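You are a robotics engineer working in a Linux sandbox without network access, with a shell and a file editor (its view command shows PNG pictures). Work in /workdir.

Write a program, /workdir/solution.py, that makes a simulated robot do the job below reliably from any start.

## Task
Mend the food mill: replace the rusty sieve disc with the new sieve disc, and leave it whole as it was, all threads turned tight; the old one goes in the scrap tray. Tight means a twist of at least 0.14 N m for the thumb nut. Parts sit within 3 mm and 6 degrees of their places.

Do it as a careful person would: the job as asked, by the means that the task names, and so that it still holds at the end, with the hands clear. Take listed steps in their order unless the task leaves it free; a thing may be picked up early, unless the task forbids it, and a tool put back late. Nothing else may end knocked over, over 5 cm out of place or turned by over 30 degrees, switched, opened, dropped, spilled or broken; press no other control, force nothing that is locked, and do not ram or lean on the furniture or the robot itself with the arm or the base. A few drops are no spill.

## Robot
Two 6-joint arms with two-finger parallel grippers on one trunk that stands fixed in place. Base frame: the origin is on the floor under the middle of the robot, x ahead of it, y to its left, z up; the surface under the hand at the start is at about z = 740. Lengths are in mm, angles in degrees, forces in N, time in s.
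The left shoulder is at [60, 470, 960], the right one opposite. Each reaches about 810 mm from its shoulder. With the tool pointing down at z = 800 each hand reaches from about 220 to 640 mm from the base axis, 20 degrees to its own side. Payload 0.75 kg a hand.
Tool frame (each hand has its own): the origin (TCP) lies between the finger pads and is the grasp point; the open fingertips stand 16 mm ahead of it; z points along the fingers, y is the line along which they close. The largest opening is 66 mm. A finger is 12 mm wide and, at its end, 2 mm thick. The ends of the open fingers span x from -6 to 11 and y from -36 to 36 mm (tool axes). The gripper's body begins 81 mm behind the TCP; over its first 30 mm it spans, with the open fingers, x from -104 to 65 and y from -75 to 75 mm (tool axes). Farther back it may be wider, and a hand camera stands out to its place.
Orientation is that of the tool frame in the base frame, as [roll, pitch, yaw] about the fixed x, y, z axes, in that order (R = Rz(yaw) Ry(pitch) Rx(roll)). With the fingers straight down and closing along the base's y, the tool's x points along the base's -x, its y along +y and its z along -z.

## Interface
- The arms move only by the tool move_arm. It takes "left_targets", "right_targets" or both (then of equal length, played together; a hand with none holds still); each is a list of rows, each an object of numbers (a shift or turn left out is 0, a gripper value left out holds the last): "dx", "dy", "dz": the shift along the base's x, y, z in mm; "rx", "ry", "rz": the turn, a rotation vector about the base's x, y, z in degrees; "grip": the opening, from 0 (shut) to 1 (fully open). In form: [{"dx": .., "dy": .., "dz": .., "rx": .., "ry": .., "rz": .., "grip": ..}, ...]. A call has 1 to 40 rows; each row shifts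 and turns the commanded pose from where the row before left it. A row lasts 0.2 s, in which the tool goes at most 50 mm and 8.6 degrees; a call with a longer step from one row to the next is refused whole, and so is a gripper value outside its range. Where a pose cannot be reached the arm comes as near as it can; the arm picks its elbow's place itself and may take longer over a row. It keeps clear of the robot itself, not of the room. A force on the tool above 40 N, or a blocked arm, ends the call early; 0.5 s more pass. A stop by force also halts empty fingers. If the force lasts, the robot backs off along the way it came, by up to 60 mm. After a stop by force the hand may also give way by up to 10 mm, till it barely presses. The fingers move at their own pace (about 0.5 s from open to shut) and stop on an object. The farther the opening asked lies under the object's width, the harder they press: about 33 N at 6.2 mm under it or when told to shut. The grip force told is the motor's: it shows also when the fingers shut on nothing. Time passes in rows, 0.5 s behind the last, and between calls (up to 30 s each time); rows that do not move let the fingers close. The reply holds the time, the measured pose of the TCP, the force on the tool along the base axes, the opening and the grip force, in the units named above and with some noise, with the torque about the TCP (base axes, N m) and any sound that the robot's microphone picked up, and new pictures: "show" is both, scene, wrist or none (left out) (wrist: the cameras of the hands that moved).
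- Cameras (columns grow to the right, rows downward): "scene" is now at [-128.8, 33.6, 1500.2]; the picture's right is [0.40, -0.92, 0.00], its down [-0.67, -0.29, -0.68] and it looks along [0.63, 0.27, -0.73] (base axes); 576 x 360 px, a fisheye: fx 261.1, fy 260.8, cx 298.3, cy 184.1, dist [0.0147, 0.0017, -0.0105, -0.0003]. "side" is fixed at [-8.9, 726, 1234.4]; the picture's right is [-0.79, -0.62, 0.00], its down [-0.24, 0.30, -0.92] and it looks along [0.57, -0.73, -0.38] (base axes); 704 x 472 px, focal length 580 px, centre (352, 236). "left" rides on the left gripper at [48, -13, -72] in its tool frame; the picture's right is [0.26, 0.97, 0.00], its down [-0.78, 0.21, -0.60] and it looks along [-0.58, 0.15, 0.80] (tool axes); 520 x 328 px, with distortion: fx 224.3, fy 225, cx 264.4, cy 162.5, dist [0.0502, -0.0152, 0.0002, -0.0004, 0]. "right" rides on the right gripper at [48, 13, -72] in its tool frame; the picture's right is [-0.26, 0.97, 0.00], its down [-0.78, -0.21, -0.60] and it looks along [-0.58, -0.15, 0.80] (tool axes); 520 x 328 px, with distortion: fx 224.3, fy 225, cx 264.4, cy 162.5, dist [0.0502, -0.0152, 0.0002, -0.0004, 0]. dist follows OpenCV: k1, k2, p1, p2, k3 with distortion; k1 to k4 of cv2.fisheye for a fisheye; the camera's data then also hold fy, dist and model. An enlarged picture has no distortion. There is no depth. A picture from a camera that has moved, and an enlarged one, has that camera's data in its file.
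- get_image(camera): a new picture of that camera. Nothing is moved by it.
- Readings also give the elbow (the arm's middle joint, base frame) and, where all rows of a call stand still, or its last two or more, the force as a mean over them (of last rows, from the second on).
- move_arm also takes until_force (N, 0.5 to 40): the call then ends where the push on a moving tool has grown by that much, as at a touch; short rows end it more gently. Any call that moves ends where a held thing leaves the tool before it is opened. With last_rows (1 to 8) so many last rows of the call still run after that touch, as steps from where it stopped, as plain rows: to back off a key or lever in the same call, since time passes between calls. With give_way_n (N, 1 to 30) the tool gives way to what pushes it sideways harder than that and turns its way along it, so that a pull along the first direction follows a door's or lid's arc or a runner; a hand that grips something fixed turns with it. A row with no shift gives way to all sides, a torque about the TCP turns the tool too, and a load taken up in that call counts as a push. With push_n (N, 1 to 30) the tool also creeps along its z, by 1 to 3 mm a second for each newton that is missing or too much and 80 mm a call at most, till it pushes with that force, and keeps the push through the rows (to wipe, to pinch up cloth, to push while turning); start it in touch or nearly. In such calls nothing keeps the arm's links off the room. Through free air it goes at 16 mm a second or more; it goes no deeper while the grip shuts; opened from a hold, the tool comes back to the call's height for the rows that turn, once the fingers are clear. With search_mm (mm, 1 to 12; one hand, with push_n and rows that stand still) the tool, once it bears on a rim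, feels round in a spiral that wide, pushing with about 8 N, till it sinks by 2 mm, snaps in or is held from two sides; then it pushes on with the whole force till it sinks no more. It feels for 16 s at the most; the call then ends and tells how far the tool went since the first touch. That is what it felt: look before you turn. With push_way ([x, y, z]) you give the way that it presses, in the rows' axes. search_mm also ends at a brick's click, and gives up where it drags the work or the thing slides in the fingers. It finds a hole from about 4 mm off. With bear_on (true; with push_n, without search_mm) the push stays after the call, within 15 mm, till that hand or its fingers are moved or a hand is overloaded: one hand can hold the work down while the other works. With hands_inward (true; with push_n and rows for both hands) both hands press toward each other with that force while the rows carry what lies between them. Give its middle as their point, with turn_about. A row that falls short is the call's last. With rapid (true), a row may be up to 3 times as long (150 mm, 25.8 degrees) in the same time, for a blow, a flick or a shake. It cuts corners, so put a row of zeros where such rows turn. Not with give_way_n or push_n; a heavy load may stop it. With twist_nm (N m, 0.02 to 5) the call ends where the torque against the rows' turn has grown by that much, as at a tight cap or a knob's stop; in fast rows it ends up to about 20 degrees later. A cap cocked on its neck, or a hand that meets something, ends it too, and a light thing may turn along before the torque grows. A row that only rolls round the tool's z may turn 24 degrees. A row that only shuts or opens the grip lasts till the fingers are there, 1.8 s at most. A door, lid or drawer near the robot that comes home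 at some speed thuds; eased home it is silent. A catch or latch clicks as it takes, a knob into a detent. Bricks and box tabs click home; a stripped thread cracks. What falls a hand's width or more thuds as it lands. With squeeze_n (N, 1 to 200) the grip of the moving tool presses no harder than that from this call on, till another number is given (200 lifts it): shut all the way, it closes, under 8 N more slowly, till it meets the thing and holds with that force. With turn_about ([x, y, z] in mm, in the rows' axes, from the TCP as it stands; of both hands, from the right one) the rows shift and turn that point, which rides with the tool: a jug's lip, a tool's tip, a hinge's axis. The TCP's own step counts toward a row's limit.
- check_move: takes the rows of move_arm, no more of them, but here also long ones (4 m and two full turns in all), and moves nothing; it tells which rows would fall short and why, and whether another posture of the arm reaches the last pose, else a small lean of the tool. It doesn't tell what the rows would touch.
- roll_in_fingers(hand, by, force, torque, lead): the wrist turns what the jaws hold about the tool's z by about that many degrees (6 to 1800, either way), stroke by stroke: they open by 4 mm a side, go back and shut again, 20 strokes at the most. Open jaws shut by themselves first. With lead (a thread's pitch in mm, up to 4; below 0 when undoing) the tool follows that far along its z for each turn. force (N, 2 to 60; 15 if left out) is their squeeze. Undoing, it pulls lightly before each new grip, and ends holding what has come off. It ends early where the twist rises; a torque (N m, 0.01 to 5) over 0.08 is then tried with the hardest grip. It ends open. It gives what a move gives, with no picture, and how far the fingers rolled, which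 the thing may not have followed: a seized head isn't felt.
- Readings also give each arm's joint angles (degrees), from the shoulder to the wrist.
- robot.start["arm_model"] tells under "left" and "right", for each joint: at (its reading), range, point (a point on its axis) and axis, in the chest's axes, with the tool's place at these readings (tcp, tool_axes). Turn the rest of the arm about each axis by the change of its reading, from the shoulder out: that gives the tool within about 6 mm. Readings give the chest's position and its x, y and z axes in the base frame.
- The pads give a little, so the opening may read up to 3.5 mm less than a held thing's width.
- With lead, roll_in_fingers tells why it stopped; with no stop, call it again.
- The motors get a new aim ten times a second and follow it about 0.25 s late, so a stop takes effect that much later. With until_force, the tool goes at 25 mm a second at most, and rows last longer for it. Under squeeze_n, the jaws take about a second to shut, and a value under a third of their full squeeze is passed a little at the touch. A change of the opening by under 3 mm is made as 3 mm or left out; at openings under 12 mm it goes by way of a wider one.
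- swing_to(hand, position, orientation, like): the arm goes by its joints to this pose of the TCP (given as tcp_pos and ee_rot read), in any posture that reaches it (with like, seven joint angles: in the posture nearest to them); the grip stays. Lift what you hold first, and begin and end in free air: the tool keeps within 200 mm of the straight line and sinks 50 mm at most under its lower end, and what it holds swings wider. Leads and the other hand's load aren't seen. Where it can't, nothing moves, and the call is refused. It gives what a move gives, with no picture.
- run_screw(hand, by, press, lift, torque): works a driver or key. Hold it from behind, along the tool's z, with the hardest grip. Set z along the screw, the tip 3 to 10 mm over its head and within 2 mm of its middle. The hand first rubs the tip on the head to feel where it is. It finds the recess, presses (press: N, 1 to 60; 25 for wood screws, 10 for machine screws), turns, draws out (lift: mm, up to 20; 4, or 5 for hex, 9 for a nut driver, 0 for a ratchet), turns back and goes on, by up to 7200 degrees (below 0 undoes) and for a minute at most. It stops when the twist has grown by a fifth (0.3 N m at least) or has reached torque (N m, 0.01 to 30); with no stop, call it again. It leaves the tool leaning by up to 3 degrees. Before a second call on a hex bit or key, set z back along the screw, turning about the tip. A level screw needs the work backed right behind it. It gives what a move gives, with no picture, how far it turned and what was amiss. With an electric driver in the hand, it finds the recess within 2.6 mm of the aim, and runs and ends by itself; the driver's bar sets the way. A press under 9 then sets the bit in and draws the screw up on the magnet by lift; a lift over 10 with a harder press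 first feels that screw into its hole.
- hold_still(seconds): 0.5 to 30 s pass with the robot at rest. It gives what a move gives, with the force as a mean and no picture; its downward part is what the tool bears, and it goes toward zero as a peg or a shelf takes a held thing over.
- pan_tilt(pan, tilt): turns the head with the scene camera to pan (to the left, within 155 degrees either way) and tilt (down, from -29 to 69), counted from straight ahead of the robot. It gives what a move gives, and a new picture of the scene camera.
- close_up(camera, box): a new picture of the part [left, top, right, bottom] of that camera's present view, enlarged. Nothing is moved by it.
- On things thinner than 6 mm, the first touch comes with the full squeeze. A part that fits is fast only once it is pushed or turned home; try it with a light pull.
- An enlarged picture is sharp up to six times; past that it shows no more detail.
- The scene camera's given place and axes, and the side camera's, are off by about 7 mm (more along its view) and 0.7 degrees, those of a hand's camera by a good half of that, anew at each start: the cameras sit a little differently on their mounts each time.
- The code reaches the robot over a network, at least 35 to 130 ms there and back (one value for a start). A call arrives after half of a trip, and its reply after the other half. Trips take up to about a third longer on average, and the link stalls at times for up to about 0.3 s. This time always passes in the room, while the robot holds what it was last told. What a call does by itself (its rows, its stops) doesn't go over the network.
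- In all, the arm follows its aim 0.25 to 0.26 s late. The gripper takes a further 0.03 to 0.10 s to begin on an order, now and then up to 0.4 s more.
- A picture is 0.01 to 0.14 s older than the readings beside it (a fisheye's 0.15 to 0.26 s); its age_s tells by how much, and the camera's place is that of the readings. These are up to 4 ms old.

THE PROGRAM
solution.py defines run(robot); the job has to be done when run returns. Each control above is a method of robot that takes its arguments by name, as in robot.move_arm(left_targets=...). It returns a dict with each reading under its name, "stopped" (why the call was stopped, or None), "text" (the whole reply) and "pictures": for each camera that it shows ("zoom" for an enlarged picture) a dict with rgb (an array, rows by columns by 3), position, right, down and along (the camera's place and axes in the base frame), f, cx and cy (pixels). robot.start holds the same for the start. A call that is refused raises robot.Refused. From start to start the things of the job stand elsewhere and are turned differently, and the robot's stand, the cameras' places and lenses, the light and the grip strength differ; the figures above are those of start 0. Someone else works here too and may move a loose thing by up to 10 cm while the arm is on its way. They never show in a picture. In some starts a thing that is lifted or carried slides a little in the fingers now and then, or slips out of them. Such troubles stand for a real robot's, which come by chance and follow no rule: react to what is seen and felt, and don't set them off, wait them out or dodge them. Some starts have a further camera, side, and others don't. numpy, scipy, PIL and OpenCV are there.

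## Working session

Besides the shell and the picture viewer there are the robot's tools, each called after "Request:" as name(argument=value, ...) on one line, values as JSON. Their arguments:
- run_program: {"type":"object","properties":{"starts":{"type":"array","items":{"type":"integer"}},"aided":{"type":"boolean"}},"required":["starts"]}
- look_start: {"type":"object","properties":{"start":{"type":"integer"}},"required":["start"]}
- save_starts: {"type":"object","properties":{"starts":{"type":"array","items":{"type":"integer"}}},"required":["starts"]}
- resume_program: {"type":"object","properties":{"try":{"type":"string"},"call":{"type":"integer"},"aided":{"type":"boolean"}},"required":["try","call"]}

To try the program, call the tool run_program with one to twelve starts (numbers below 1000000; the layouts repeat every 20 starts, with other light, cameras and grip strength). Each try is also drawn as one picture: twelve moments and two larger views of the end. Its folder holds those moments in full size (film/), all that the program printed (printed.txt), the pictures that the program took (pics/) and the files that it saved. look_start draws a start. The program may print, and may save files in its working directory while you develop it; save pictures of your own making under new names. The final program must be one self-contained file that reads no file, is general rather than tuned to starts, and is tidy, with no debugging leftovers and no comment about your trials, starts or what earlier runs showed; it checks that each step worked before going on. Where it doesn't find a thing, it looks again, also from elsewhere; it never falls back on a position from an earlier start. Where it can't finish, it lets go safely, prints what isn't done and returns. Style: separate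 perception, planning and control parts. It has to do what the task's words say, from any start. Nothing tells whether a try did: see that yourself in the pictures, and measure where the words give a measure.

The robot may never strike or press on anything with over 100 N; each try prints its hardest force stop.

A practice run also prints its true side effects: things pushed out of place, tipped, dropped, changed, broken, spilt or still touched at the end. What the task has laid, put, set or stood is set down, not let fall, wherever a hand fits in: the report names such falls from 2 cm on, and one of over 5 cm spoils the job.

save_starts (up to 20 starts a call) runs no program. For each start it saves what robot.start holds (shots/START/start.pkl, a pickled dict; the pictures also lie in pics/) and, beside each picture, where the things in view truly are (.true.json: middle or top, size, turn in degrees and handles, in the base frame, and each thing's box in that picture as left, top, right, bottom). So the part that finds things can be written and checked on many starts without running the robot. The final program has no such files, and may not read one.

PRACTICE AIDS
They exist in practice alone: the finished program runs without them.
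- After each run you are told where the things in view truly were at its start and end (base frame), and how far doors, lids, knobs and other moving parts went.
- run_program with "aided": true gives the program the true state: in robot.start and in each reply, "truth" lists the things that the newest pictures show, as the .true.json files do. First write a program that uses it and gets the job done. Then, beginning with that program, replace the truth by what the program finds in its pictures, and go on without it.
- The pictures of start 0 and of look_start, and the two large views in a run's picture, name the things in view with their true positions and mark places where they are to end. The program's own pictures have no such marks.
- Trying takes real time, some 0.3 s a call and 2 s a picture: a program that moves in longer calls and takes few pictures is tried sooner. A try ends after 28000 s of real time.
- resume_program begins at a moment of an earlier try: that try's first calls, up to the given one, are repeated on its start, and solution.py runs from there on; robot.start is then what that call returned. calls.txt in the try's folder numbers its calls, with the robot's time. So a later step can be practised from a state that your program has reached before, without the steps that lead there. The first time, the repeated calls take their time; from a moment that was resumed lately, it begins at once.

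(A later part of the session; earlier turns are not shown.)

```bash
cd /workdir && cat env.sh && ls -la . src dev && wc -l src/*.py && cat src/a_geom.py
```

```text
export PYTHONPATH=$PYTHONPATH:/workdir/dev
.:
total 72
drwxr-xr-x  8 agent agent  4096 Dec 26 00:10 .
drwxr-xr-x 22 root  root   4096 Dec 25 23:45 ..
drwxr-xr-x  2 agent agent  4096 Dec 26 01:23 dev
-rw-r--r--  1 agent agent    43 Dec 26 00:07 env.sh
drwxr-xr-x  2 agent agent  4096 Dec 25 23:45 pics
drwxr-xr-x 23 agent agent  4096 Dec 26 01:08 runs
drwxr-xr-x 22 agent agent  4096 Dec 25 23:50 shots
-rw-r--r--  1 agent agent 32024 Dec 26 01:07 solution.py
drwxr-xr-x  2 agent agent  4096 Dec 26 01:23 src
drwxr-xr-x  3 agent agent  4096 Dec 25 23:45 start0
-rw-r--r--  1 agent agent   635 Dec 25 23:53 tab.py

dev:
total 30112
drwxr-xr-x 2 agent agent     4096 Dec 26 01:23 .
drwxr-xr-x 8 agent agent     4096 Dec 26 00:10 ..
-rw-r--r-- 1 agent agent     1039 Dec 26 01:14 D.pkl
-rw-r--r-- 1 agent agent     2707 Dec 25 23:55 base0.py
-rw-r--r-- 1 agent agent     3470 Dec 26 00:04 cal0.py
-rw-r--r-- 1 agent agent      901 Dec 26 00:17 cal_s0.pkl
-rw-r--r-- 1 agent agent      672 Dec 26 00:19 cal_s0.py
-rw-r--r-- 1 agent agent     2448 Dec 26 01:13 dims.py
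-rw-r--r-- 1 agent agent     3163 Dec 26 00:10 exp1.py
-rw-r--r-- 1 agent agent     2002 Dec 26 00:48 exp10.py
-rw-r--r-- 1 agent agent     2430 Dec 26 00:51 exp11.py
-rw-r--r-- 1 agent agent      625 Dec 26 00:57 exp12.py
-rw-r--r-- 1 agent agent     1346 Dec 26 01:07 exp13.py
-rw-r--r-- 1 agent agent      987 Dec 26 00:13 exp2.py
-rw-r--r-- 1 agent agent     1160 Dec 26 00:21 exp3.py
-rw-r--r-- 1 agent agent     1269 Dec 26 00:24 exp4.py
-rw-r--r-- 1 agent agent     1461 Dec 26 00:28 exp5.py
-rw-r--r-- 1 agent agent      971 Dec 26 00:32 exp6.py
-rw-r--r-- 1 agent agent     1609 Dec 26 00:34 exp7.py
-rw-r--r-- 1 agent agent     1493 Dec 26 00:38 exp8.py
-rw-r--r-- 1 agent agent     1469 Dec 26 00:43 exp9.py
-rw-r--r-- 1 agent agent     3185 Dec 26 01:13 fitdims.py
-rw-r--r-- 1 agent agent     1707 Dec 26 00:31 fric.py
-rw-r--r-- 1 agent agent     2681 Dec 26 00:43 hdr.py
-rw-r--r-- 1 agent agent     1061 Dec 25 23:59 kin0.py
-rw-r--r-- 1 agent agent      856 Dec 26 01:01 layouts.py
-rw-r--r-- 1 agent agent     2649 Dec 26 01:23 load.py
-rw-r--r-- 1 agent agent      333 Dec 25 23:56 mont.py
-rw-r--r-- 1 agent agent  9196459 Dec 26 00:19 mv0.pkl
-rw-r--r-- 1 agent agent      337 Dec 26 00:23 showv.py
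-rw-r--r-- 1 agent agent      882 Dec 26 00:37 stiff.py
-rw-r--r-- 1 agent agent     1689 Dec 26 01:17 t_fit.py
-rw-r--r-- 1 agent agent     1967 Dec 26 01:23 t_plan.py
-rw-r--r-- 1 agent agent      917 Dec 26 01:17 t_scan.py
-rw-r--r-- 1 agent agent 21496968 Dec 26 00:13 views0.pkl

src:
total 84
drwxr-xr-x 2 agent agent  4096 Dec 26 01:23 .
drwxr-xr-x 8 agent agent  4096 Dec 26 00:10 ..
-rw-r--r-- 1 agent agent  8908 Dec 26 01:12 a_geom.py
-rw-r--r-- 1 agent agent  8650 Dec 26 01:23 b_shape.py
-rw-r--r-- 1 agent agent 10582 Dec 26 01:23 c_view.py
-rw-r--r-- 1 agent agent 13989 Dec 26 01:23 d_fit.py
-rw-r--r-- 1 agent agent  8668 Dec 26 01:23 e_plan.py
-rw-r--r-- 1 agent agent  9963 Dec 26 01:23 f_arm.py
  228 src/a_geom.py
  184 src/b_shape.py
  206 src/c_view.py
  260 src/d_fit.py
  186 src/e_plan.py
  213 src/f_arm.py
 1277 total
import cv2
import numpy as np
from scipy.spatial import ConvexHull
from scipy.spatial.transform import Rotation

# =============================================================================
# Geometry. Lengths in mm, angles in degrees, poses are 4 x 4 matrices.
# =============================================================================

BENCH = 740.0                       # height of the bench top
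UP = np.array([0.0, 0.0, 1.0])


class Trouble(Exception):
    """A step that could not be done."""


def turn(vector):
    """Rotation matrix of a rotation vector."""
    return cv2.Rodrigues(np.radians(np.asarray(vector, float)))[0]


def turn_of(matrix):
    """Rotation vector of a rotation matrix."""
    return np.degrees(Rotation.from_matrix(matrix).as_rotvec())


def pose(position=(0, 0, 0), rotation=None):
    result = np.eye(4)
    result[:3, 3] = position
    if rotation is not None:
        result[:3, :3] = rotation
    return result


def upright(x, y, z, yaw=0.0):
    return pose((x, y, z), turn((0, 0, yaw)))


def inverse(t):
    return pose(-t[:3, :3].T @ t[:3, 3], t[:3, :3].T)


def carry(t, points):
    """Points moved by a pose."""
    return np.asarray(points, float) @ t[:3, :3].T + t[:3, 3]


def shifted(t, shift):
    return pose(t[:3, 3] + shift, t[:3, :3])


def raised(t, height):
    return shifted(t, height * UP)


def difference(start, end):
    """Shift and rotation vector, in base axes, from one pose to another."""
    return np.r_[end[:3, 3] - start[:3, 3], turn_of(end[:3, :3] @ start[:3, :3].T)]


def displaced(t, step):
    return pose(t[:3, 3] + step[:3], turn(step[3:]) @ t[:3, :3])


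def yaw_of(t):
    return np.degrees(np.arctan2(t[1, 0], t[0, 0]))


def lean_of(t):
    return np.degrees(np.arccos(np.clip(t[2, 2], -1, 1)))


def wrap(angle, period=360.0):
    return (angle + period / 2) % period - period / 2


def heading(azimuth):
    return np.array([np.cos(np.radians(azimuth)), np.sin(np.radians(azimuth)), 0.0])


def azimuth_of(vector):
    return np.degrees(np.arctan2(vector[1], vector[0]))


def unit(vectors):
    return vectors / np.maximum(np.linalg.norm(vectors, axis=-1, keepdims=True), 1e-9)


def hand_axes(azimuth, tilt, roll=0.0):
    """Tool axes with the fingers leaning from straight down toward an azimuth.

    Without roll the hand's camera hangs on the lower side, looking that way.
    """
    return (turn((0, 0, azimuth)) @ turn((0, -tilt, 0)) @ np.diag([-1.0, 1.0, -1.0])
            @ turn((0, 0, roll)))


def picture_pose(picture):
    axes = np.array([picture["right"], picture["down"], picture["along"]], float).T
    return pose(picture["position"], Rotation.from_matrix(axes).as_matrix())


def cross_matrix(v):
    """For rows of vectors, the matrices that take the cross product with them."""
    return np.cross(v[:, None, :], -np.eye(3))


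class Chain:
    """Kinematics of one arm: as the motors read it, and as calibrated."""

    JOINTS = [0, 1, 3, 4, 5, 6]
    # Calibration: joint zeros (6), base shift (3) and tilt (2), camera shift and turn (6).
    SPREAD = np.array([1.5, 1.5, 1.5, 3, 3, 3, 3, 3, 10, 1, 1, 3, 3, 3, 0.3, 0.3, 0.3])

    def __init__(self, start, side):
        model = start["arm_model"][side]
        chest = pose(start["chest position"],
                     Rotation.from_matrix(np.array(start["chest axes"]).T).as_matrix())
        self.at = np.array(model["at"])[self.JOINTS]
        self.limits = np.array(model["range"])[self.JOINTS]
        self.points = carry(chest, np.array(model["point"])[self.JOINTS])
        self.axes = unit(np.array(model["axis"])[self.JOINTS] @ chest[:3, :3].T)
        axes = Rotation.from_matrix(np.array(model["tool_axes"]).T).as_matrix()
        self.home = chest @ pose(model["tcp"], axes)
        self.shoulder = self.points[1]
        self.errors = np.zeros(len(self.SPREAD))
        self.read_mount = inverse(self.home) @ picture_pose(start["pictures"][side])
        self.camera_bias = np.zeros(3)      # of the pictures' positions against the readings

    def forward(self, q):
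        """Tool pose, joint points and joint axes as the motors read them."""
        t = np.eye(4)
        points, axes = np.empty((6, 3)), np.empty((6, 3))
        for i in range(6):
            points[i] = t[:3, :3] @ self.points[i] + t[:3, 3]
            axes[i] = t[:3, :3] @ self.axes[i]
            r = turn(self.axes[i] * (q[i] - self.at[i]))
            t = t @ pose(self.points[i] - r @ self.points[i], r)
        return t @ self.home, points, axes

    def read_pose(self, q):
        return self.forward(q)[0]

    def jacobian(self, q):
        """The read tool pose, and its shift and turn for a degree of each joint."""
        tool, points, axes = self.forward(q)
        return tool, np.vstack([np.radians(np.cross(axes, tool[:3, 3] - points)).T, axes.T])

    def fused(self, q, read):
        """Joint readings sharpened by the reading of the tool's pose."""
        tool, jacobian = self.jacobian(q)
        weight = np.array([0.1, 0.1, 0.1, 0.07, 0.07, 0.07]) ** -2
        normal = jacobian.T @ (weight[:, None] * jacobian) + np.eye(6) / 0.05 ** 2
        return q + np.linalg.solve(normal, jacobian.T @ (weight * difference(tool, read)))

    def read_joints(self, target, q):
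        """Joint readings near q that go with a read tool pose, or None."""
        q = np.array(q, float)
        for _ in range(25):
            tool, jacobian = self.jacobian(q)
            error = difference(tool, target)
            if np.abs(error).max() < 2e-3:
                return q
            step = np.linalg.solve(jacobian.T @ jacobian + 1e-4 * np.eye(6), jacobian.T @ error)
            q += step * min(1.0, 25 / np.abs(step).max())
        return None

    def base(self, errors):
        tilt = turn((errors[9], errors[10], 0))
        return pose(self.points[0] - tilt @ self.points[0] + errors[6:9], tilt)

    def true_pose(self, q, errors=None):
        errors = self.errors if errors is None else errors
        return self.base(errors) @ self.read_pose(q + errors[:6])

    def true_joints(self, target, q):
        """Joint readings near q at which the tool truly stands at the target, or None."""
        q = self.read_joints(inverse(self.base(self.errors)) @ target, q + self.errors[:6])
        return None if q is None else q - self.errors[:6]

    def mount(self, errors=None):
        """The camera's true pose in the tool frame."""
        errors = self.errors if errors is None else errors
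        return self.read_mount @ pose(errors[11:14], turn(errors[14:17]))

    def true_camera(self, q, read_camera, errors=None):
        """Where the camera truly was for a picture taken at about these joint readings."""
        read_tool = shifted(read_camera, -self.camera_bias) @ inverse(self.read_mount)
        return self.true_pose(q, errors) @ inverse(self.read_pose(q)) @ read_tool @ self.mount(errors)

    def learn_read_mount(self, views):
        """Averages how the pictures' poses sit against the readings."""
        tools = [self.read_pose(view.q) for view in views]
        terms = np.vstack([np.c_[tool[:3, :3], np.eye(3)] for tool in tools])
        gaps = np.concatenate([view.read_pose[:3, 3] - tool[:3, 3] for view, tool in zip(views, tools)])
        offsets = np.linalg.lstsq(terms, gaps, rcond=None)[0]
        axes = Rotation.from_matrix([tool[:3, :3].T @ view.read_pose[:3, :3]
                                     for view, tool in zip(views, tools)]).mean()
        self.read_mount, self.camera_bias = pose(offsets[:3], axes.as_matrix()), offsets[3:]

    def posture(self, target):
        """Elbow-up joint readings for a true tool pose, or None where it is out of reach."""
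        wrist = carry(target, (0, 0, -200)) - self.shoulder
        span = np.linalg.norm(wrist)
        if not 200 < span < 604:
            return None
        bend = 2 * np.degrees(np.arccos(span / 606))
        rise = np.degrees(np.arcsin(wrist[2] / span))
        swing = self.axes[0][2] * azimuth_of(wrist)
        q = np.array([swing, 78.7 - rise - bend / 2, bend + 11.3, 0.0, 45.0, 0.0])
        tool, _, axes = self.forward(q)
        forearm, fingers = axes[3], target[:3, 2]
        if forearm @ (tool[:3, 3] - self.shoulder) < 0:
            forearm = -forearm
        hinge = unit(np.cross(forearm, fingers))
        q[3] = np.degrees(np.arctan2(np.cross(axes[4], hinge) @ axes[3], axes[4] @ hinge))
        q[4] = np.degrees(np.arccos(np.clip(forearm @ fingers, -1, 1)))
        tool, _, axes = self.forward(q)
        q[5] = turn_of(target[:3, :3] @ tool[:3, :3].T) @ axes[5]
        return self.true_joints(target, q)

    def room(self, q):
        """Degrees left to the nearest joint limit or stretched-out posture."""
        if q is None:
            return -1.0
        return min((q - self.limits[:, 0]).min(), (self.limits[:, 1] - q).min(),
                   q[2] - 22, q[4] - 12, 100 - abs(q[3]))
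```

```bash
cd /workdir && cat src/b_shape.py
```

```text
# =============================================================================
# Shapes: things as sets of convex solids
# =============================================================================

RIM, SHOULDER, TIP = 92.0, 145.5, 162.8     # the bowl's rim; where the spindle's thread begins and ends


class Solid:
    """A convex body, with points along its edges. A hollow one is open at the top."""

    def __init__(self, corners, step=3.0, hollow=False):
        hull = ConvexHull(corners)
        self.corners = hull.points[hull.vertices]
        self.planes = np.unique(hull.equations.round(4), axis=0)
        self.hollow = hollow
        normals, self.samples = hull.equations[:, :3], []
        for face, (triangle, neighbours) in enumerate(zip(hull.simplices, hull.neighbors)):
            for k, other in enumerate(neighbours):
                if other > face and normals[face] @ normals[other] < 0.9999:
                    a, b = hull.points[np.delete(triangle, k)]
                    count = int(np.linalg.norm(b - a) / step) + 1
                    self.samples += [[a + (b - a) * (i + 0.5) / count, (b - a) / count,
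                                      normals[face], normals[other]] for i in range(count)]

    def depth(self, points):
        """How far the points lie inside; negative outside."""
        return -(points @ self.planes[:, :3].T + self.planes[:, 3]).max(-1)

    def hides(self, eye, points, margin):
        """Whether the solid, grown by the margin, lies between the eye and each point."""
        near = points @ self.planes[:, :3].T + self.planes[:, 3] - margin
        far = self.planes[:, :3] @ eye + self.planes[:, 3] - margin
        crossing = near / np.where(near == far, 1e-9, near - far)
        enters = np.where(near > 0, np.where(far > 0, 2.0, crossing), 0.0).max(1)
        leaves = np.where((far > 0) & (near <= 0), crossing, 1.0)
        hidden = enters < leaves.min(1)
        if self.hollow:
            hidden &= (enters > 0) | (self.planes[leaves.argmin(1), 2] < 0.99)
        return hidden


def lathe(*profile, at=(0, 0), sides=24, **options):
    """A solid of revolution from (radius, height) pairs."""
    circle = np.array([heading(a) for a in np.arange(sides) * 360 / sides])
    return Solid(np.vstack([circle * r + (*at, z) for r, z in profile]), **options)


def box(xs, ys, zs):
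    return np.array([(x, y, z) for x in xs for y in ys for z in zs], float)


def ring(radius, height, **options):
    """A circle on a flat top, such as the edge of a bore."""
    return lathe((radius, height + 0.02), (0, height), **options)


class Shape:
    """A rigid thing in its own frame. Its marks hide nothing, and its blanks show no edges."""

    def __init__(self, *solids, marks=(), blanks=()):
        self.solids = (*solids, *blanks)
        samples = np.array([sample for solid in (*solids, *marks) for sample in solid.samples])
        self.points, self.spans, self.normals = samples[:, 0], samples[:, 1], samples[:, 2:]
        self.sharp = (self.normals[:, 0] * self.normals[:, 1]).sum(1) < 0.6
        self.corners = np.vstack([solid.corners for solid in self.solids])
        self.skin = np.array([sample[0] for solid in self.solids for sample in solid.samples])

    def hides(self, eye, points, margin=-0.1):
        hidden = np.zeros(len(points), bool)
        for solid in self.solids:
            hidden[~hidden] = solid.hides(eye, points[~hidden], margin)
        return hidden

    def edges(self, eye):
        """The edge points that an eye sees: place, outward way across, way along, and length."""
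        rays = unit(self.points - eye)
        facing = np.einsum("nij,nj->ni", self.normals, rays) < 0
        seen = (facing[:, 0] != facing[:, 1]) | (facing.all(1) & self.sharp)
        seen[seen] = ~self.hides(eye, self.points[seen])
        across = np.cross(self.spans[seen], rays[seen])
        across *= np.where((across * self.normals[seen].sum(1)).sum(1) < 0, -1, 1)[:, None]
        return self.points[seen], unit(across), unit(self.spans[seen]), np.linalg.norm(across, axis=1)


def finger(side):
    """One finger, with its tip's inner face in the plane y = 0."""
    return Shape(Solid(np.vstack([box((-2, 9), (0, 2), (16,)), box((-27, 28), (3, 27), (-42,)),
                                  box((-20, 20), (5, 27), (-74,))]) * (1, side, 1)))


OPEN = 66.0                         # the gripper's largest opening
FINGERS = {side: finger(side) for side in (-1, 1)}
PALM = Shape(Solid(box((-21, 21), (-75, 75), (-96, -74))),
             Solid(box((-39, 28), (-26, 26), (-132, -85))),
             Solid(np.vstack([box((-118, -40), (-25, 25), (-118, -136)), box((-107,), (-25, 25), (-95,))])),
             Solid(np.vstack([box((21, 65), (-24, 24), (-80, -90)), box((55,), (-24, 24), (-69,))])),
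             lathe((42, -132), (42, -225), sides=8))


def hand_at(tool, opening):
    """The shapes and poses of a hand: both fingers, then the palm."""
    return [(shape, tool @ pose((0, side * opening / 2, 0))) for side, shape in FINGERS.items()] + [(PALM, tool)]


def bowl_shape():
    peg = np.vstack([box((89.5, 99), (13.6, 19.5), (92, 100.2)), box((92.5, 96), (15.6, 17.5), (103.3,))])
    handle = np.vstack([box((-193, -111), (-11.2, 11.2), (68, 79)), box((-190, -114), (-8.2, 8.2), (65, 82))])
    return Shape(lathe((4, 30), (4, SHOULDER), sides=16),
                 lathe((2.8, SHOULDER), (2.8, TIP - 0.9), (2.05, TIP), sides=16),
                 Solid(handle, 5), *[Solid(peg * (x, y, 1), 5) for x in (1, -1) for y in (1, -1)],
                 *[lathe((7.6, 0), (7.6, 7.3), at=88 * heading(a)[:2], sides=12) for a in (90, 210, 330)],
                 marks=[ring(radius, RIM, sides=72, step=9) for radius in (83.85, 88.55)],
                 blanks=[lathe((53, 26), (88.4, RIM), sides=36, step=8, hollow=True),
                         *[Solid(box((88 * x, 102 * x), (-20, 20), (88, RIM))) for x in (1, -1)],
                         *[Solid(box((55, 91), (-3, 3), (4, 30)) @ turn((0, 0, -a)), 8) for a in (90, 210, 330)]])


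def tray_shape():
    def square(half, corner, *heights):
        return np.vstack([box((-half, half), (corner - half, half - corner), heights),
                          box((corner - half, half - corner), (-half, half), heights)])
    return Shape(Solid(np.vstack([square(73, 8, 0), square(75, 8, 25)]), 6, hollow=True),
                 marks=[Solid(square(71, 6, 25, 25.02), 6)])


def leaflet_shape():
    def stand(xs):
        return np.vstack([box(xs, (-96, 96), (0,)), box(xs, (58,), (265,))])
    return Shape(Solid(stand((-210, 210)), 10), blanks=[Solid(stand((x, x + 20)), 10) for x in range(-190, 190, 40)])


def disc_shape():
    return Shape(lathe((53.1, 0), (53.1, 3.1), sides=48, step=8), lathe((10.1, 3.1), (10.1, 26.3)),
                 marks=[ring(5, 26.3)])


def paddle_shape():
    blade = np.vstack([box((12.6, 51), (-2, 2), (0.5, 10.1)), box((12.6, 26.5), (-2, 2), (29.2,))])
    return Shape(lathe((9.1, 22.7), (9.1, 87.7)), *[Solid(blade @ turn((0, 0, a))) for a in (0, 120, 240)],
                 marks=[ring(5.1, 87.7)])


def bridge_shape():
    return Shape(lathe((15.95, 0), (15.95, 21.9)),
                 *[Solid(box((14.5 * x, 100.6 * x), (-12.75, 12.75), (0.5, 6)), 5) for x in (1, -1)],
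                 marks=[ring(10, 21.9)])


def crank_shape():
    return Shape(lathe((11.8, 0), (11.8, 20.5)), Solid(box((10, 65.5), (-6.6, 6.6), (0.6, 5.1))),
                 lathe((6.5, 5.1), (10.8, 17.2), (10.8, 34), (9.6, 36.8), (7.5, 38), at=(57, 0)),
                 marks=[ring(4.8, 20.5)])


def nut_shape():
    return Shape(lathe((14.95, 5.6), (14.95, 15.7)), lathe((8.8, 0), (8.8, 5.6)), marks=[ring(3.7, 15.7)])


class Thing:
    """Something of the job: what it is like, and where it was last seen.

    Its frame lies on its axis at its foot. It looks the same after a turn by its period (0: any
    turn). A part of the mill has a seat (the height of its foot in the mill), and a hub of some
    width that the pads take at the height of its grip.
    """

    def __init__(self, name, shape, colour, period, seat=None, grip=None, width=None):
        self.name, self.shape, self.colour, self.period = name, shape, colour, period
        self.seat, self.grip, self.width = seat, grip, width
        self.height = shape.corners[:, 2].max()
        self.radius = np.linalg.norm(shape.corners[:, :2], axis=1).max()
        self.pose = None
        self.in_mill = False
        self.yaw_in_mill = 0.0

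    @property
    def placed(self):
        return self.shape, self.pose

    @property
    def outline(self):
        return carry(self.pose, self.shape.corners)
```

```bash
cd /workdir && cat src/c_view.py
```

```text
# =============================================================================
# Perception: pictures and the calibration of the arms on the bench's grain
# =============================================================================

class View:
    """A picture with its lens and its pose (x right, y down, z along)."""

    def __init__(self, picture):
        self.rgb = np.asarray(picture["rgb"])
        self.height, self.width = self.rgb.shape[:2]
        self.focal = np.array([picture["f"], picture.get("fy", picture["f"])], float)
        self.centre = np.array([picture["cx"], picture["cy"]], float) - 0.5
        self.model = picture.get("model")
        self.dist = np.asarray(picture.get("dist", np.zeros(5)), float)
        self.pose = self.read_pose = picture_pose(picture)
        self.side = self.q = self.tensor = None
        self.hands = []             # the bodies of the robot that may hide something

    @property
    def eye(self):
        return self.pose[:3, 3]

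    def project(self, points):
        """Pixels of points; those far off the line of sight land outside the picture."""
        local = carry(inverse(self.pose), points)
        depth = local[..., 2]
        ahead = depth > 0.4 * np.linalg.norm(local, axis=-1)
        flat = local[..., :2] / np.where(ahead, depth, 1.0)[..., None]
        r2 = (flat ** 2).sum(-1)
        k = self.dist
        if self.model == "fisheye":
            r = np.sqrt(r2) + 1e-9
            a = np.arctan(r)
            gain = a * (1 + k[0] * a ** 2 + k[1] * a ** 4 + k[2] * a ** 6 + k[3] * a ** 8) / r
            flat = flat * gain[..., None]
        elif k.any():
            x, y = flat[..., 0], flat[..., 1]
            gain = 1 + k[0] * r2 + k[1] * r2 ** 2 + k[4] * r2 ** 3
            flat = np.stack([x * gain + 2 * k[2] * x * y + k[3] * (r2 + 2 * x * x),
                             y * gain + 2 * k[3] * x * y + k[2] * (r2 + 2 * y * y)], -1)
        return np.where(ahead[..., None], flat * self.focal + self.centre, -1e4)

    def inside(self, pixels, margin=0):
        return ((pixels >= margin) & (pixels <= np.array([self.width, self.height]) - 1 - margin)).all(-1)

    def scale(self, points):
        """Pixels per mm at these points."""
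        return self.focal[0] / np.maximum((points - self.eye) @ self.pose[:3, 2], 1.0)


def sample(image, pixels, smooth=True):
    """The image's values at an array of pixels with two leading axes."""
    pixels = pixels.astype(np.float32)
    return cv2.remap(image, pixels[..., 0], pixels[..., 1],
                     cv2.INTER_LINEAR if smooth else cv2.INTER_NEAREST)


def colour_mask(view, colour):
    """The pixels that show bare wood, or that could show a thing of this colour."""
    levels = np.log(cv2.GaussianBlur(view.rgb, (0, 0), 0.8).astype(np.float32) + 4)
    redness, yellowness = levels[..., 0] - levels[..., 1], levels[..., 1] - levels[..., 2]
    dark = levels.max(2) < np.log(50)
    wood = (yellowness > 0.25) & (yellowness > 0.9 * redness) & (redness > 0.05) & ~dark
    return {"wood": wood, "any": ~wood, "steel": ~wood & (redness < 0.4) & ~dark,
            "red": redness > 0.85, "rust": ~wood & (redness > 0.2), "black": (levels.max(2) < np.log(85)) & (redness < 0.3)}[colour]


class Grain:
    """The bench's grain in one view, laid flat on a grid."""

    STEP = 1.5
    XS, YS = np.arange(180, 800, STEP), np.arange(-720, 720, STEP)
    GRID = np.stack([*np.meshgrid(XS, YS), np.full((len(YS), len(XS)), BENCH)], -1)
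    HALF = 16

    def __init__(self, view):
        self.pose = view.pose
        wood = cv2.morphologyEx(colour_mask(view, "wood").astype(np.uint8), cv2.MORPH_CLOSE, np.ones((3, 3)))
        wood = cv2.erode(wood, np.ones((7, 7), np.uint8), borderValue=0)
        pixels = view.project(self.GRID)
        slant = np.linalg.norm(self.GRID - view.eye, axis=-1) / (view.eye[2] - BENCH)
        pixels[np.sqrt(slant) / view.scale(self.GRID) > 3.0] = -99
        self.mask = sample(wood, pixels, smooth=False).astype(np.float32)
        grey = sample(np.log(view.rgb.astype(np.float32).mean(2) + 10), pixels) * self.mask
        fine, coarse = (cv2.GaussianBlur(grey, (0, 0), s) / (cv2.GaussianBlur(self.mask, (0, 0), s) + 1e-6)
                        for s in (0.9, 4))
        self.detail = (fine - coarse) * self.mask
        self.whole = cv2.blur(self.mask, (2 * self.HALF + 1,) * 2) > 0.97

    def matches(self, other, reach):
        """Patches seen in both: their rays in either camera and a 2 x 2 weight."""
        half, rim, rows = self.HALF, self.HALF + reach, []
        both = (self.whole & other.whole)[rim:-rim:22, rim:-rim:22]
        for i, j in np.argwhere(both) * 22 + rim:
            score = cv2.matchTemplate(other.detail[i - rim:i + rim + 1, j - rim:j + rim + 1],
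                                      self.detail[i - half:i + half + 1, j - half:j + half + 1],
                                      cv2.TM_CCOEFF_NORMED)
            _, peak, _, (x, y) = cv2.minMaxLoc(score)
            if peak < 0.6 or min(x, y) < 1 or max(x, y) > 2 * reach - 1:
                continue
            n = score[y - 1:y + 2, x - 1:x + 2]
            skew = (n[0, 2] + n[2, 0] - n[2, 2] - n[0, 0]) / 4
            bend = np.array([[2 * peak - n[1, 2] - n[1, 0], skew], [skew, 2 * peak - n[2, 1] - n[0, 1]]])
            sharpness, ways = np.linalg.eigh(bend)
            if sharpness[0] < 0.005:
                continue
            fine = np.linalg.solve(bend, [(n[1, 2] - n[1, 0]) / 2, (n[2, 1] - n[0, 1]) / 2])
            if np.abs(fine).max() < 1.2:
                shift = np.r_[(np.array([x, y]) - reach + fine) * self.STEP, 0]
                rows.append(np.r_[self.GRID[i, j], self.GRID[i, j] + shift,
                                  (ways * np.sqrt(sharpness / 0.2)).T.ravel()])
        if len(rows) < 8:
            return np.empty((0, 10))
        rows = np.array(rows)
        _, agree = cv2.findHomography(rows[:, 0:2].copy(), rows[:, 3:5].copy(), cv2.RANSAC, 2.0)
        if agree is None or agree.sum() < 8:
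            return np.empty((0, 10))
        rows = rows[agree[:, 0] > 0]
        return np.c_[carry(inverse(self.pose), rows[:, 0:3]), carry(inverse(other.pose), rows[:, 3:6]),
                     rows[:, 6:]]


def match_views(views, reach):
    """Grain matches of each view with those that overlap it most, led by both views' indices."""
    grains = [Grain(view) for view in views]
    cover = np.array([grain.whole[::8, ::8].ravel() for grain in grains], np.float32)
    overlap = cover @ cover.T
    np.fill_diagonal(overlap, 0)
    sides = np.array([view.side for view in views])
    pairs = set()
    for i, view in enumerate(views):
        for group, count in ((sides == view.side, 6), (sides != view.side, 2)):
            best = np.argsort(-overlap[i] * group)[:count]
            pairs |= {(min(i, j), max(i, j)) for j in best if group[j] and overlap[i, j] > 40}
    found = [(pair, grains[pair[0]].matches(grains[pair[1]], reach)) for pair in sorted(pairs)]
    return np.vstack([np.empty((0, 12))] + [np.c_[np.tile(pair, (len(m), 1)), m] for pair, m in found])


def grain_equations(matches, cameras, scale):
    """Normal equations of the grain matches for a shift and turn of each camera, and the gaps."""
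    spots, slopes, heights = [], [], 0
    index = matches[:, :2].astype(int)
    for column, rays in ((0, matches[:, 2:5]), (1, matches[:, 5:8])):
        t = cameras[index[:, column]]
        rays = np.einsum("nij,nj->ni", t[:, :3, :3], rays)
        height = t[:, 2, 3] - BENCH
        rays *= (-height / rays[:, 2])[:, None]
        flatten = np.concatenate([np.tile(np.eye(2), (len(rays), 1, 1)),
                                  -rays[:, :2, None] / rays[:, 2:, None]], 2)
        spots.append(t[:, :2, 3] + rays[:, :2])
        slopes.append(np.concatenate([flatten, -np.radians(flatten @ cross_matrix(rays))], 2))
        heights = heights + height
    weights = matches[:, 8:].reshape(-1, 2, 2) * (600 / heights)[:, None, None]
    gaps = np.einsum("nij,nj->ni", weights, spots[0] - spots[1])
    slopes = weights @ np.concatenate([slopes[0], -slopes[1]], 2)
    trust = 0.3 / (scale ** 2 + (gaps ** 2).sum(1))
    normal, pull = np.zeros((6 * len(cameras),) * 2), np.zeros(6 * len(cameras))
    for pair in np.unique(index, axis=0):
        rows = (index == pair).all(1)
        columns = (6 * pair[:, None] + np.arange(6)).ravel()
        normal[np.ix_(columns, columns)] += np.einsum("n,nij,nik->jk", trust[rows], slopes[rows], slopes[rows])
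        pull[columns] += np.einsum("n,nij,ni->j", trust[rows], slopes[rows], gaps[rows])
    return normal, pull, gaps


def calibrate(chains, views):
    """Fits both arms' errors so that all hand pictures agree about the bench's grain.

    Gives the typical disagreement that is left, in mm.
    """
    sides = list(chains)
    for side in sides:
        chains[side].learn_read_mount([view for view in views if view.side == side])
    spread = np.tile(Chain.SPREAD, (2, 1))
    spread[0, [0, 6, 7]] = 1e-3         # the first arm fixes where the frame lies on the bench
    count = spread.size
    spread = np.r_[spread.ravel(), np.tile([0.15, 0.15, 0.15, 0.04, 0.04, 0.04], len(views))]

    def cameras(x):
        errors = dict(zip(sides, x[:count].reshape(2, -1)))
        return np.array([displaced(chains[v.side].true_camera(v.q, v.read_pose, errors[v.side]), noise)
                         for v, noise in zip(views, x[count:].reshape(-1, 6))])

    x = np.r_[np.concatenate([chains[side].errors for side in sides]), np.zeros(6 * len(views))]
    for reach, scale in ((28, 3.0), (12, 1.0), (4, 0.4)):
        for view, camera in zip(views, cameras(x)):
            view.pose = camera
        matches = match_views(views, reach)
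        if len(matches) < 200:
            return np.inf
        here = cameras(x)
        effects = [np.concatenate([difference(*pair) for pair in zip(here, cameras(x + 0.01 * e))]) / 0.01
                   for e in np.eye(len(x))[:count]]
        effects = np.c_[np.array(effects).T, np.eye(6 * len(views))]
        for _ in range(5):
            normal, pull, gaps = grain_equations(matches, cameras(x), scale)
            x = x - np.linalg.solve(effects.T @ normal @ effects + np.diag(spread ** -2),
                                    effects.T @ pull + x / spread ** 2)
    for side, errors in zip(sides, x[:count].reshape(2, -1)):
        chains[side].errors = errors
    x[count:] = 0
    for view, camera in zip(views, cameras(x)):
        view.pose = camera
    return np.median(np.abs(grain_equations(matches, cameras(x), scale)[2]))
```

```bash
cd /workdir && cat src/d_fit.py
```

```text
# =============================================================================
# Perception: fitting shapes to the edges in pictures
# =============================================================================

def freedom(shift, yaw=0.0, height=0.0, lean=0.0):
    """The steps (rows of shift and turn) by which a thing may lie off a guess."""
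    steps = np.diag([shift, shift, height, lean, lean, yaw]).astype(float)
    return steps[steps.any(1)]


def edge_tensor(view):
    """For each pixel, the products of the colour gradients: xx, xy and yy."""
    if getattr(view, "tensor", None) is None:
        levels = cv2.GaussianBlur(np.log(view.rgb.astype(np.float32) + 20), (0, 0), 0.9)
        levels -= 0.4 * levels.mean(2, keepdims=True)
        x, y = (cv2.Sobel(levels, cv2.CV_32F, *order) / 8 for order in ((1, 0), (0, 1)))
        view.tensor = np.dstack([(x * x).sum(2), (x * y).sum(2), (y * y).sum(2)])
    return view.tensor


def seen_edges(shape, at, view, others):
    """The shape's edge points that a view shows, as Shape.edges gives them, in base axes."""
    points, across, along, lengths = shape.edges(carry(inverse(at), view.eye))
    points, across, along = carry(at, points), across @ at[:3, :3].T, along @ at[:3, :3].T
    seen = view.inside(view.project(points), 2) & (lengths > 0.1)
    covers = [(other, place, -0.1) for other, place in others] + [(*body, 0.5) for body in view.hands]
    for other, place, margin in covers:
        back = inverse(place)
        seen[seen] = ~other.hides(carry(back, view.eye), carry(back, points[seen]), margin)
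    return points[seen], across[seen], along[seen], lengths[seen]


def edge_peaks(view, points, across, along, reach, count):
    """The strongest edges of a picture that run like the model's: their offsets in mm, and strengths."""
    pixels = view.project(points)
    stride, tangent = (10 * (view.project(points + 0.1 * way) - pixels) for way in (across, along))
    tangent = unit(tangent)
    step = 0.7 / np.median(np.linalg.norm(stride, axis=1))
    offsets = np.arange(-int(reach / step) - 3, int(reach / step) + 4) * step
    lines = pixels[:, None] + offsets[:, None] * stride[:, None]
    xx, xy, yy = sum(sample(edge_tensor(view), lines + k * tangent[:, None])
                     for k in (-1.5, 0, 1.5)).transpose(2, 0, 1) / 3
    tx, ty = tangent[:, :1], tangent[:, 1:]
    askew = np.maximum(xx * tx * tx + 2 * xy * tx * ty + yy * ty * ty, 0)
    level = np.sqrt(np.maximum(xx + yy - askew, 0))
    before, here, after = level[:, :-2], level[:, 1:-1], level[:, 2:]
    clear = np.maximum(level - 1.3 * np.sqrt(askew), 0)[:, 1:-1] * ((here > before) & (here >= after))
    best = np.argsort(-clear, 1)[:, :count]
    places = offsets[1:-1] + step * 0.5 * (after - before) / np.maximum(2 * here - before - after, 1e-9)
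    places, clear = (np.take_along_axis(values, best, 1) for values in (places, clear))
    places, clear = (np.pad(values, ((0, 0), (0, count - best.shape[1]))) for values in (places, clear))
    return np.where(clear > 0, places, 0), clear / (clear + 0.025)


class Match:
    """A shape's edges at one pose, with the pictures' edges near each."""

    def __init__(self, shape, at, views, steps, others, reach=None):
        slopes, blur, weights, offsets, strengths = ([] for _ in range(5))
        for view in views:
            points, across, along, lengths = seen_edges(shape, at, view, others)
            if len(points) < 5:
                continue
            slopes.append(np.c_[across, np.radians(np.cross(points - at[:3, 3], across))] @ steps.T)
            far = reach or np.percentile(np.linalg.norm(slopes[-1], axis=1), 90) + 1
            blur.append(np.hypot(0.35, 0.6 / view.scale(points)))
            weights.append(lengths / blur[-1] ** 2)
            found = edge_peaks(view, points, across, along, far, 4 if reach else 12)
            offsets.append(found[0])
            strengths.append(found[1])
        self.empty = not slopes
        if slopes:
            self.slopes, self.blur, self.weights, self.offsets, self.strengths = (
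                np.concatenate(values) for values in (slopes, blur, weights, offsets, strengths))
            self.weights *= 24 / (self.weights @ self.blur ** 2)

    def nearness(self, moves, blur):
        """How well each peak lies on its model edge after these moves, and the gaps."""
        gaps = self.offsets - moves[..., None]
        return self.strengths * np.exp(-0.5 * (gaps / blur[:, None]) ** 2), gaps

    def support(self, amounts):
        """The share of the edges that the pictures confirm."""
        return self.nearness(amounts @ self.slopes.T, self.blur)[0].max(-1) @ self.weights / self.weights.sum()

    def improve(self, amounts, blur, taken=0.0):
        """One step toward the peaks, for rows of amounts of the free steps beyond those taken."""
        nearness, gaps = self.nearness(amounts @ self.slopes.T, np.hypot(self.blur, blur))
        nearness *= self.strengths
        gaps = (nearness ** 2 * gaps).sum(-1) / ((nearness ** 2).sum(-1) + 1e-12)
        weighed = (nearness.max(-1) * self.weights)[..., None] * self.slopes
        normal = weighed.transpose(0, 2, 1) @ self.slopes + 2 * np.eye(self.slopes.shape[1])
        pull = (weighed * gaps[..., None]).sum(1) - 2 * (amounts + taken)
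        return amounts + np.linalg.solve(normal, pull[..., None])[..., 0]

    def guesses(self, count):
        """The most promising amounts of the free steps, from a search over all their range."""
        sizes = np.sqrt(self.weights @ self.slopes ** 2 / self.weights.sum())
        blur = 0.4
        while np.prod(2 * np.round(sizes / blur / 1.5) + 1) > 12000:
            blur *= 1.15
        ranges = [np.linspace(-1, 1, 2 * n + 1) * min(n, 1) for n in np.round(sizes / blur / 1.5).astype(int)]
        grid = np.stack(np.meshgrid(*ranges), -1).reshape(-1, len(sizes))
        half = int(np.abs(self.offsets).max() / blur * 2) + 4
        table = self.nearness(np.arange(-half, half + 1)[:, None] * blur / 2, np.hypot(self.blur, blur))[0].max(-1)
        table = (table - table.mean(0)).astype(np.float32)
        columns = np.arange(len(self.weights))
        scores = np.concatenate([
            table[np.clip(np.rint(part @ self.slopes.T * (2 / blur)).astype(int) + half, 0, 2 * half), columns]
            @ self.weights for part in np.array_split(grid, len(grid) // 500 + 1)])
        found = grid[np.argsort(-scores)[:40]]
        for share in (1, 1, 0.5, 0.5, 0, 0, 0):
            found = self.improve(found, share * blur)
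        chosen = []
        for amounts in found[np.argsort(-self.support(found))]:
            if all(np.linalg.norm((amounts - other) * sizes) > 1.0 for other in chosen):
                chosen.append(amounts)
        return chosen[:count]


def fit(shape, guess, views, steps, others=(), tries=2):
    """The pose near a guess at which a shape fits the pictures best, and its support."""
    match = Match(shape, guess, views, steps, others)
    best = guess, 0.0
    for taken in [] if match.empty else match.guesses(tries):
        at, support = displaced(guess, taken @ steps), 0.0
        for blur in (0.5, 0.0):
            near = Match(shape, at, views, steps, others, reach=2.5)
            if near.empty:
                break
            amounts = np.zeros((1, len(steps)))
            for _ in range(6):
                amounts = near.improve(amounts, blur, taken)
            taken = taken + amounts[0]
            at, support = displaced(at, amounts[0] @ steps), near.support(amounts)[0]
        if support > best[1]:
            best = at, support
    return best


def scan(thing, views, rests, spots, spacing, count):
    """The poses, of all rests at all spots, at which a thing's outline best frames its colour."""
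    masks = [cv2.GaussianBlur(colour_mask(view, thing.colour).astype(np.float32), (0, 0),
                              0.4 * spacing * view.scale(spots.mean(0))) for view in views]
    tiles = np.unique(spots[:, :2] // 160, axis=0, return_inverse=True)[1].ravel()
    found = []
    for tile in (spots[tiles == index] for index in range(tiles.max() + 1)):
        middle = tile.mean(0)
        for rest in rests:
            at, core = shifted(rest, middle), carry(rest, (0, 0, 0.45 * thing.height)) + tile[None]
            likely = tile[sum(sample(mask, view.project(core))[0] for view, mask in zip(views, masks)) > 0.15]
            if not len(likely):
                continue
            scores = np.zeros(len(likely))
            for view, mask in zip(views, masks):
                eye = carry(inverse(at), view.eye)
                points, across, _, lengths = thing.shape.edges(eye)
                outer = ~thing.shape.hides(eye, eye + 2 * (points + 0.7 * spacing * across - eye))
                sums = np.cumsum(lengths * outer)
                picks = np.searchsorted(sums, (np.arange(48) + 0.5) / 48 * sums[-1])
                for sign in (1, -1):
                    probes = carry(at, points[picks] - sign * 0.7 * spacing * across[picks])
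                    pixels = view.project(probes + (likely - middle)[:, None])
                    scores += sign * sample(mask, pixels).mean(1) / len(views)
            found.append((scores.max(), shifted(rest, likely[scores.argmax()])))
    found.sort(key=lambda entry: -entry[0])
    chosen = []
    for score, at in found:
        if score > max(0.15, 0.5 * found[0][0]) and len(chosen) < count and not any(
                alike(thing, at, other, 3 * spacing, 20) for other in chosen):
            chosen.append(at)
    return chosen


def alike(thing, first, second, shift, angle):
    """Whether two poses of a thing differ by less than this, its symmetry aside."""
    between = inverse(first) @ second
    twist = abs(wrap(yaw_of(between), thing.period)) if thing.period else 0.0
    return np.linalg.norm(between[:3, 3]) < shift and max(lean_of(between), twist) < angle


def grid(low, high, spacing, height=BENCH):
    xs, ys = (np.arange(a, b + 1e-6, spacing) for a, b in zip(low[:2], high[:2]))
    return np.stack(np.meshgrid(xs, ys, [height]), -1).reshape(-1, 3)


def rests_of(thing):
    """The ways in which a thing can lie on the bench, as poses at the origin; upright first."""
    corners = thing.shape.corners
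    hulls = [ConvexHull(solid.corners) for solid in thing.shape.solids]
    centre = np.average([hull.points.mean(0) for hull in hulls], axis=0, weights=[hull.volume for hull in hulls])
    hull, rests = ConvexHull(corners), [np.eye(4)]
    for plane in hull.equations:
        face = corners[np.abs(corners @ plane[:3] + plane[3]) < 0.8]
        rotation = Rotation.align_vectors([-UP], [plane[:3]])[0].as_matrix()
        rim = cv2.convexHull((face @ rotation.T)[:, :2].astype(np.float32))
        stable = cv2.pointPolygonTest(rim, tuple((rotation @ centre)[:2]), True) > -1
        if stable and not any(same_rest(thing, rotation[2], rest[2, :3]) for rest in rests):
            rests.append(pose(-plane[3] * UP, rotation))
    return rests


def same_rest(thing, first, second):
    """Whether two ways up, in a thing's frame, are about the same but for its symmetry."""
    twist = azimuth_of(first) - azimuth_of(second)
    return first @ turn((0, 0, twist - (wrap(twist, thing.period) if thing.period else 0))) @ second > np.cos(0.3)


class Scene:
    """What is known of the things on the bench."""

    def __init__(self):
        self.bowl = Thing("food mill", bowl_shape(), "any", 360)
        self.tray = Thing("scrap tray", tray_shape(), "steel", 90)
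        self.leaflet = Thing("leaflet", leaflet_shape(), "steel", 360)
        self.old = Thing("rusty disc", disc_shape(), "rust", 0, seat=33, grip=20.5, width=20.2)
        self.new = Thing("new disc", disc_shape(), "steel", 0, seat=33, grip=20.5, width=20.2)
        self.paddle = Thing("paddle", paddle_shape(), "steel", 120, seat=37, grip=78, width=18.2)
        self.bridge = Thing("bridge", bridge_shape(), "any", 180, seat=92, grip=16.5, width=31.9)
        self.crank = Thing("crank", crank_shape(), "red", 360, seat=125, grip=15.5, width=23.6)
        self.nut = Thing("thumb nut", nut_shape(), "black", 0, seat=146, grip=12, width=29.9)
        self.parts = [self.old, self.new, self.paddle, self.bridge, self.crank, self.nut]
        self.things = [self.bowl, self.tray, self.leaflet, *self.parts]

    def placed(self, *left_out):
        return [thing.placed for thing in self.things if thing.pose is not None and thing not in left_out]

    def seat(self, part):
        return self.bowl.pose @ upright(0, 0, part.seat, part.yaw_in_mill)

    def carried_by(self, thing):
        return [part for part in self.parts if part.in_mill and thing is self.bowl]

    def put(self, thing, at):
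        """Takes a thing to be at a pose; the mill takes its parts along."""
        for part in self.carried_by(thing):
            part.pose = at @ inverse(thing.pose) @ part.pose
        thing.pose = at

    def refit(self, thing, views, steps, least=0.33):
        """Fits a thing anew, round its known pose; False if the pictures don't confirm it."""
        at, support = fit(thing.shape, thing.pose, views, steps, self.placed(thing))
        if support >= least:
            self.put(thing, at)
        return support >= least

    def anchor(self, view):
        """Shifts a view so that it sees the mill just where that is known to be."""
        steps = np.c_[1.5 * view.pose[:3, :2].T, np.zeros((2, 3))]
        at, support = fit(*self.bowl.placed, [view], steps, self.placed(self.bowl), tries=1)
        if support > 0.4:
            view.pose = shifted(view.pose, (self.bowl.pose - at)[:3, 3])

    def off_seat(self, part):
        """A part's shift across the spindle, its height over its seat, its lean and its twist."""
        between = inverse(self.seat(part)) @ part.pose
        twist = wrap(yaw_of(between), part.period) if part.period else 0.0
        return np.linalg.norm(between[:2, 3]), between[2, 3], lean_of(between), twist
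```

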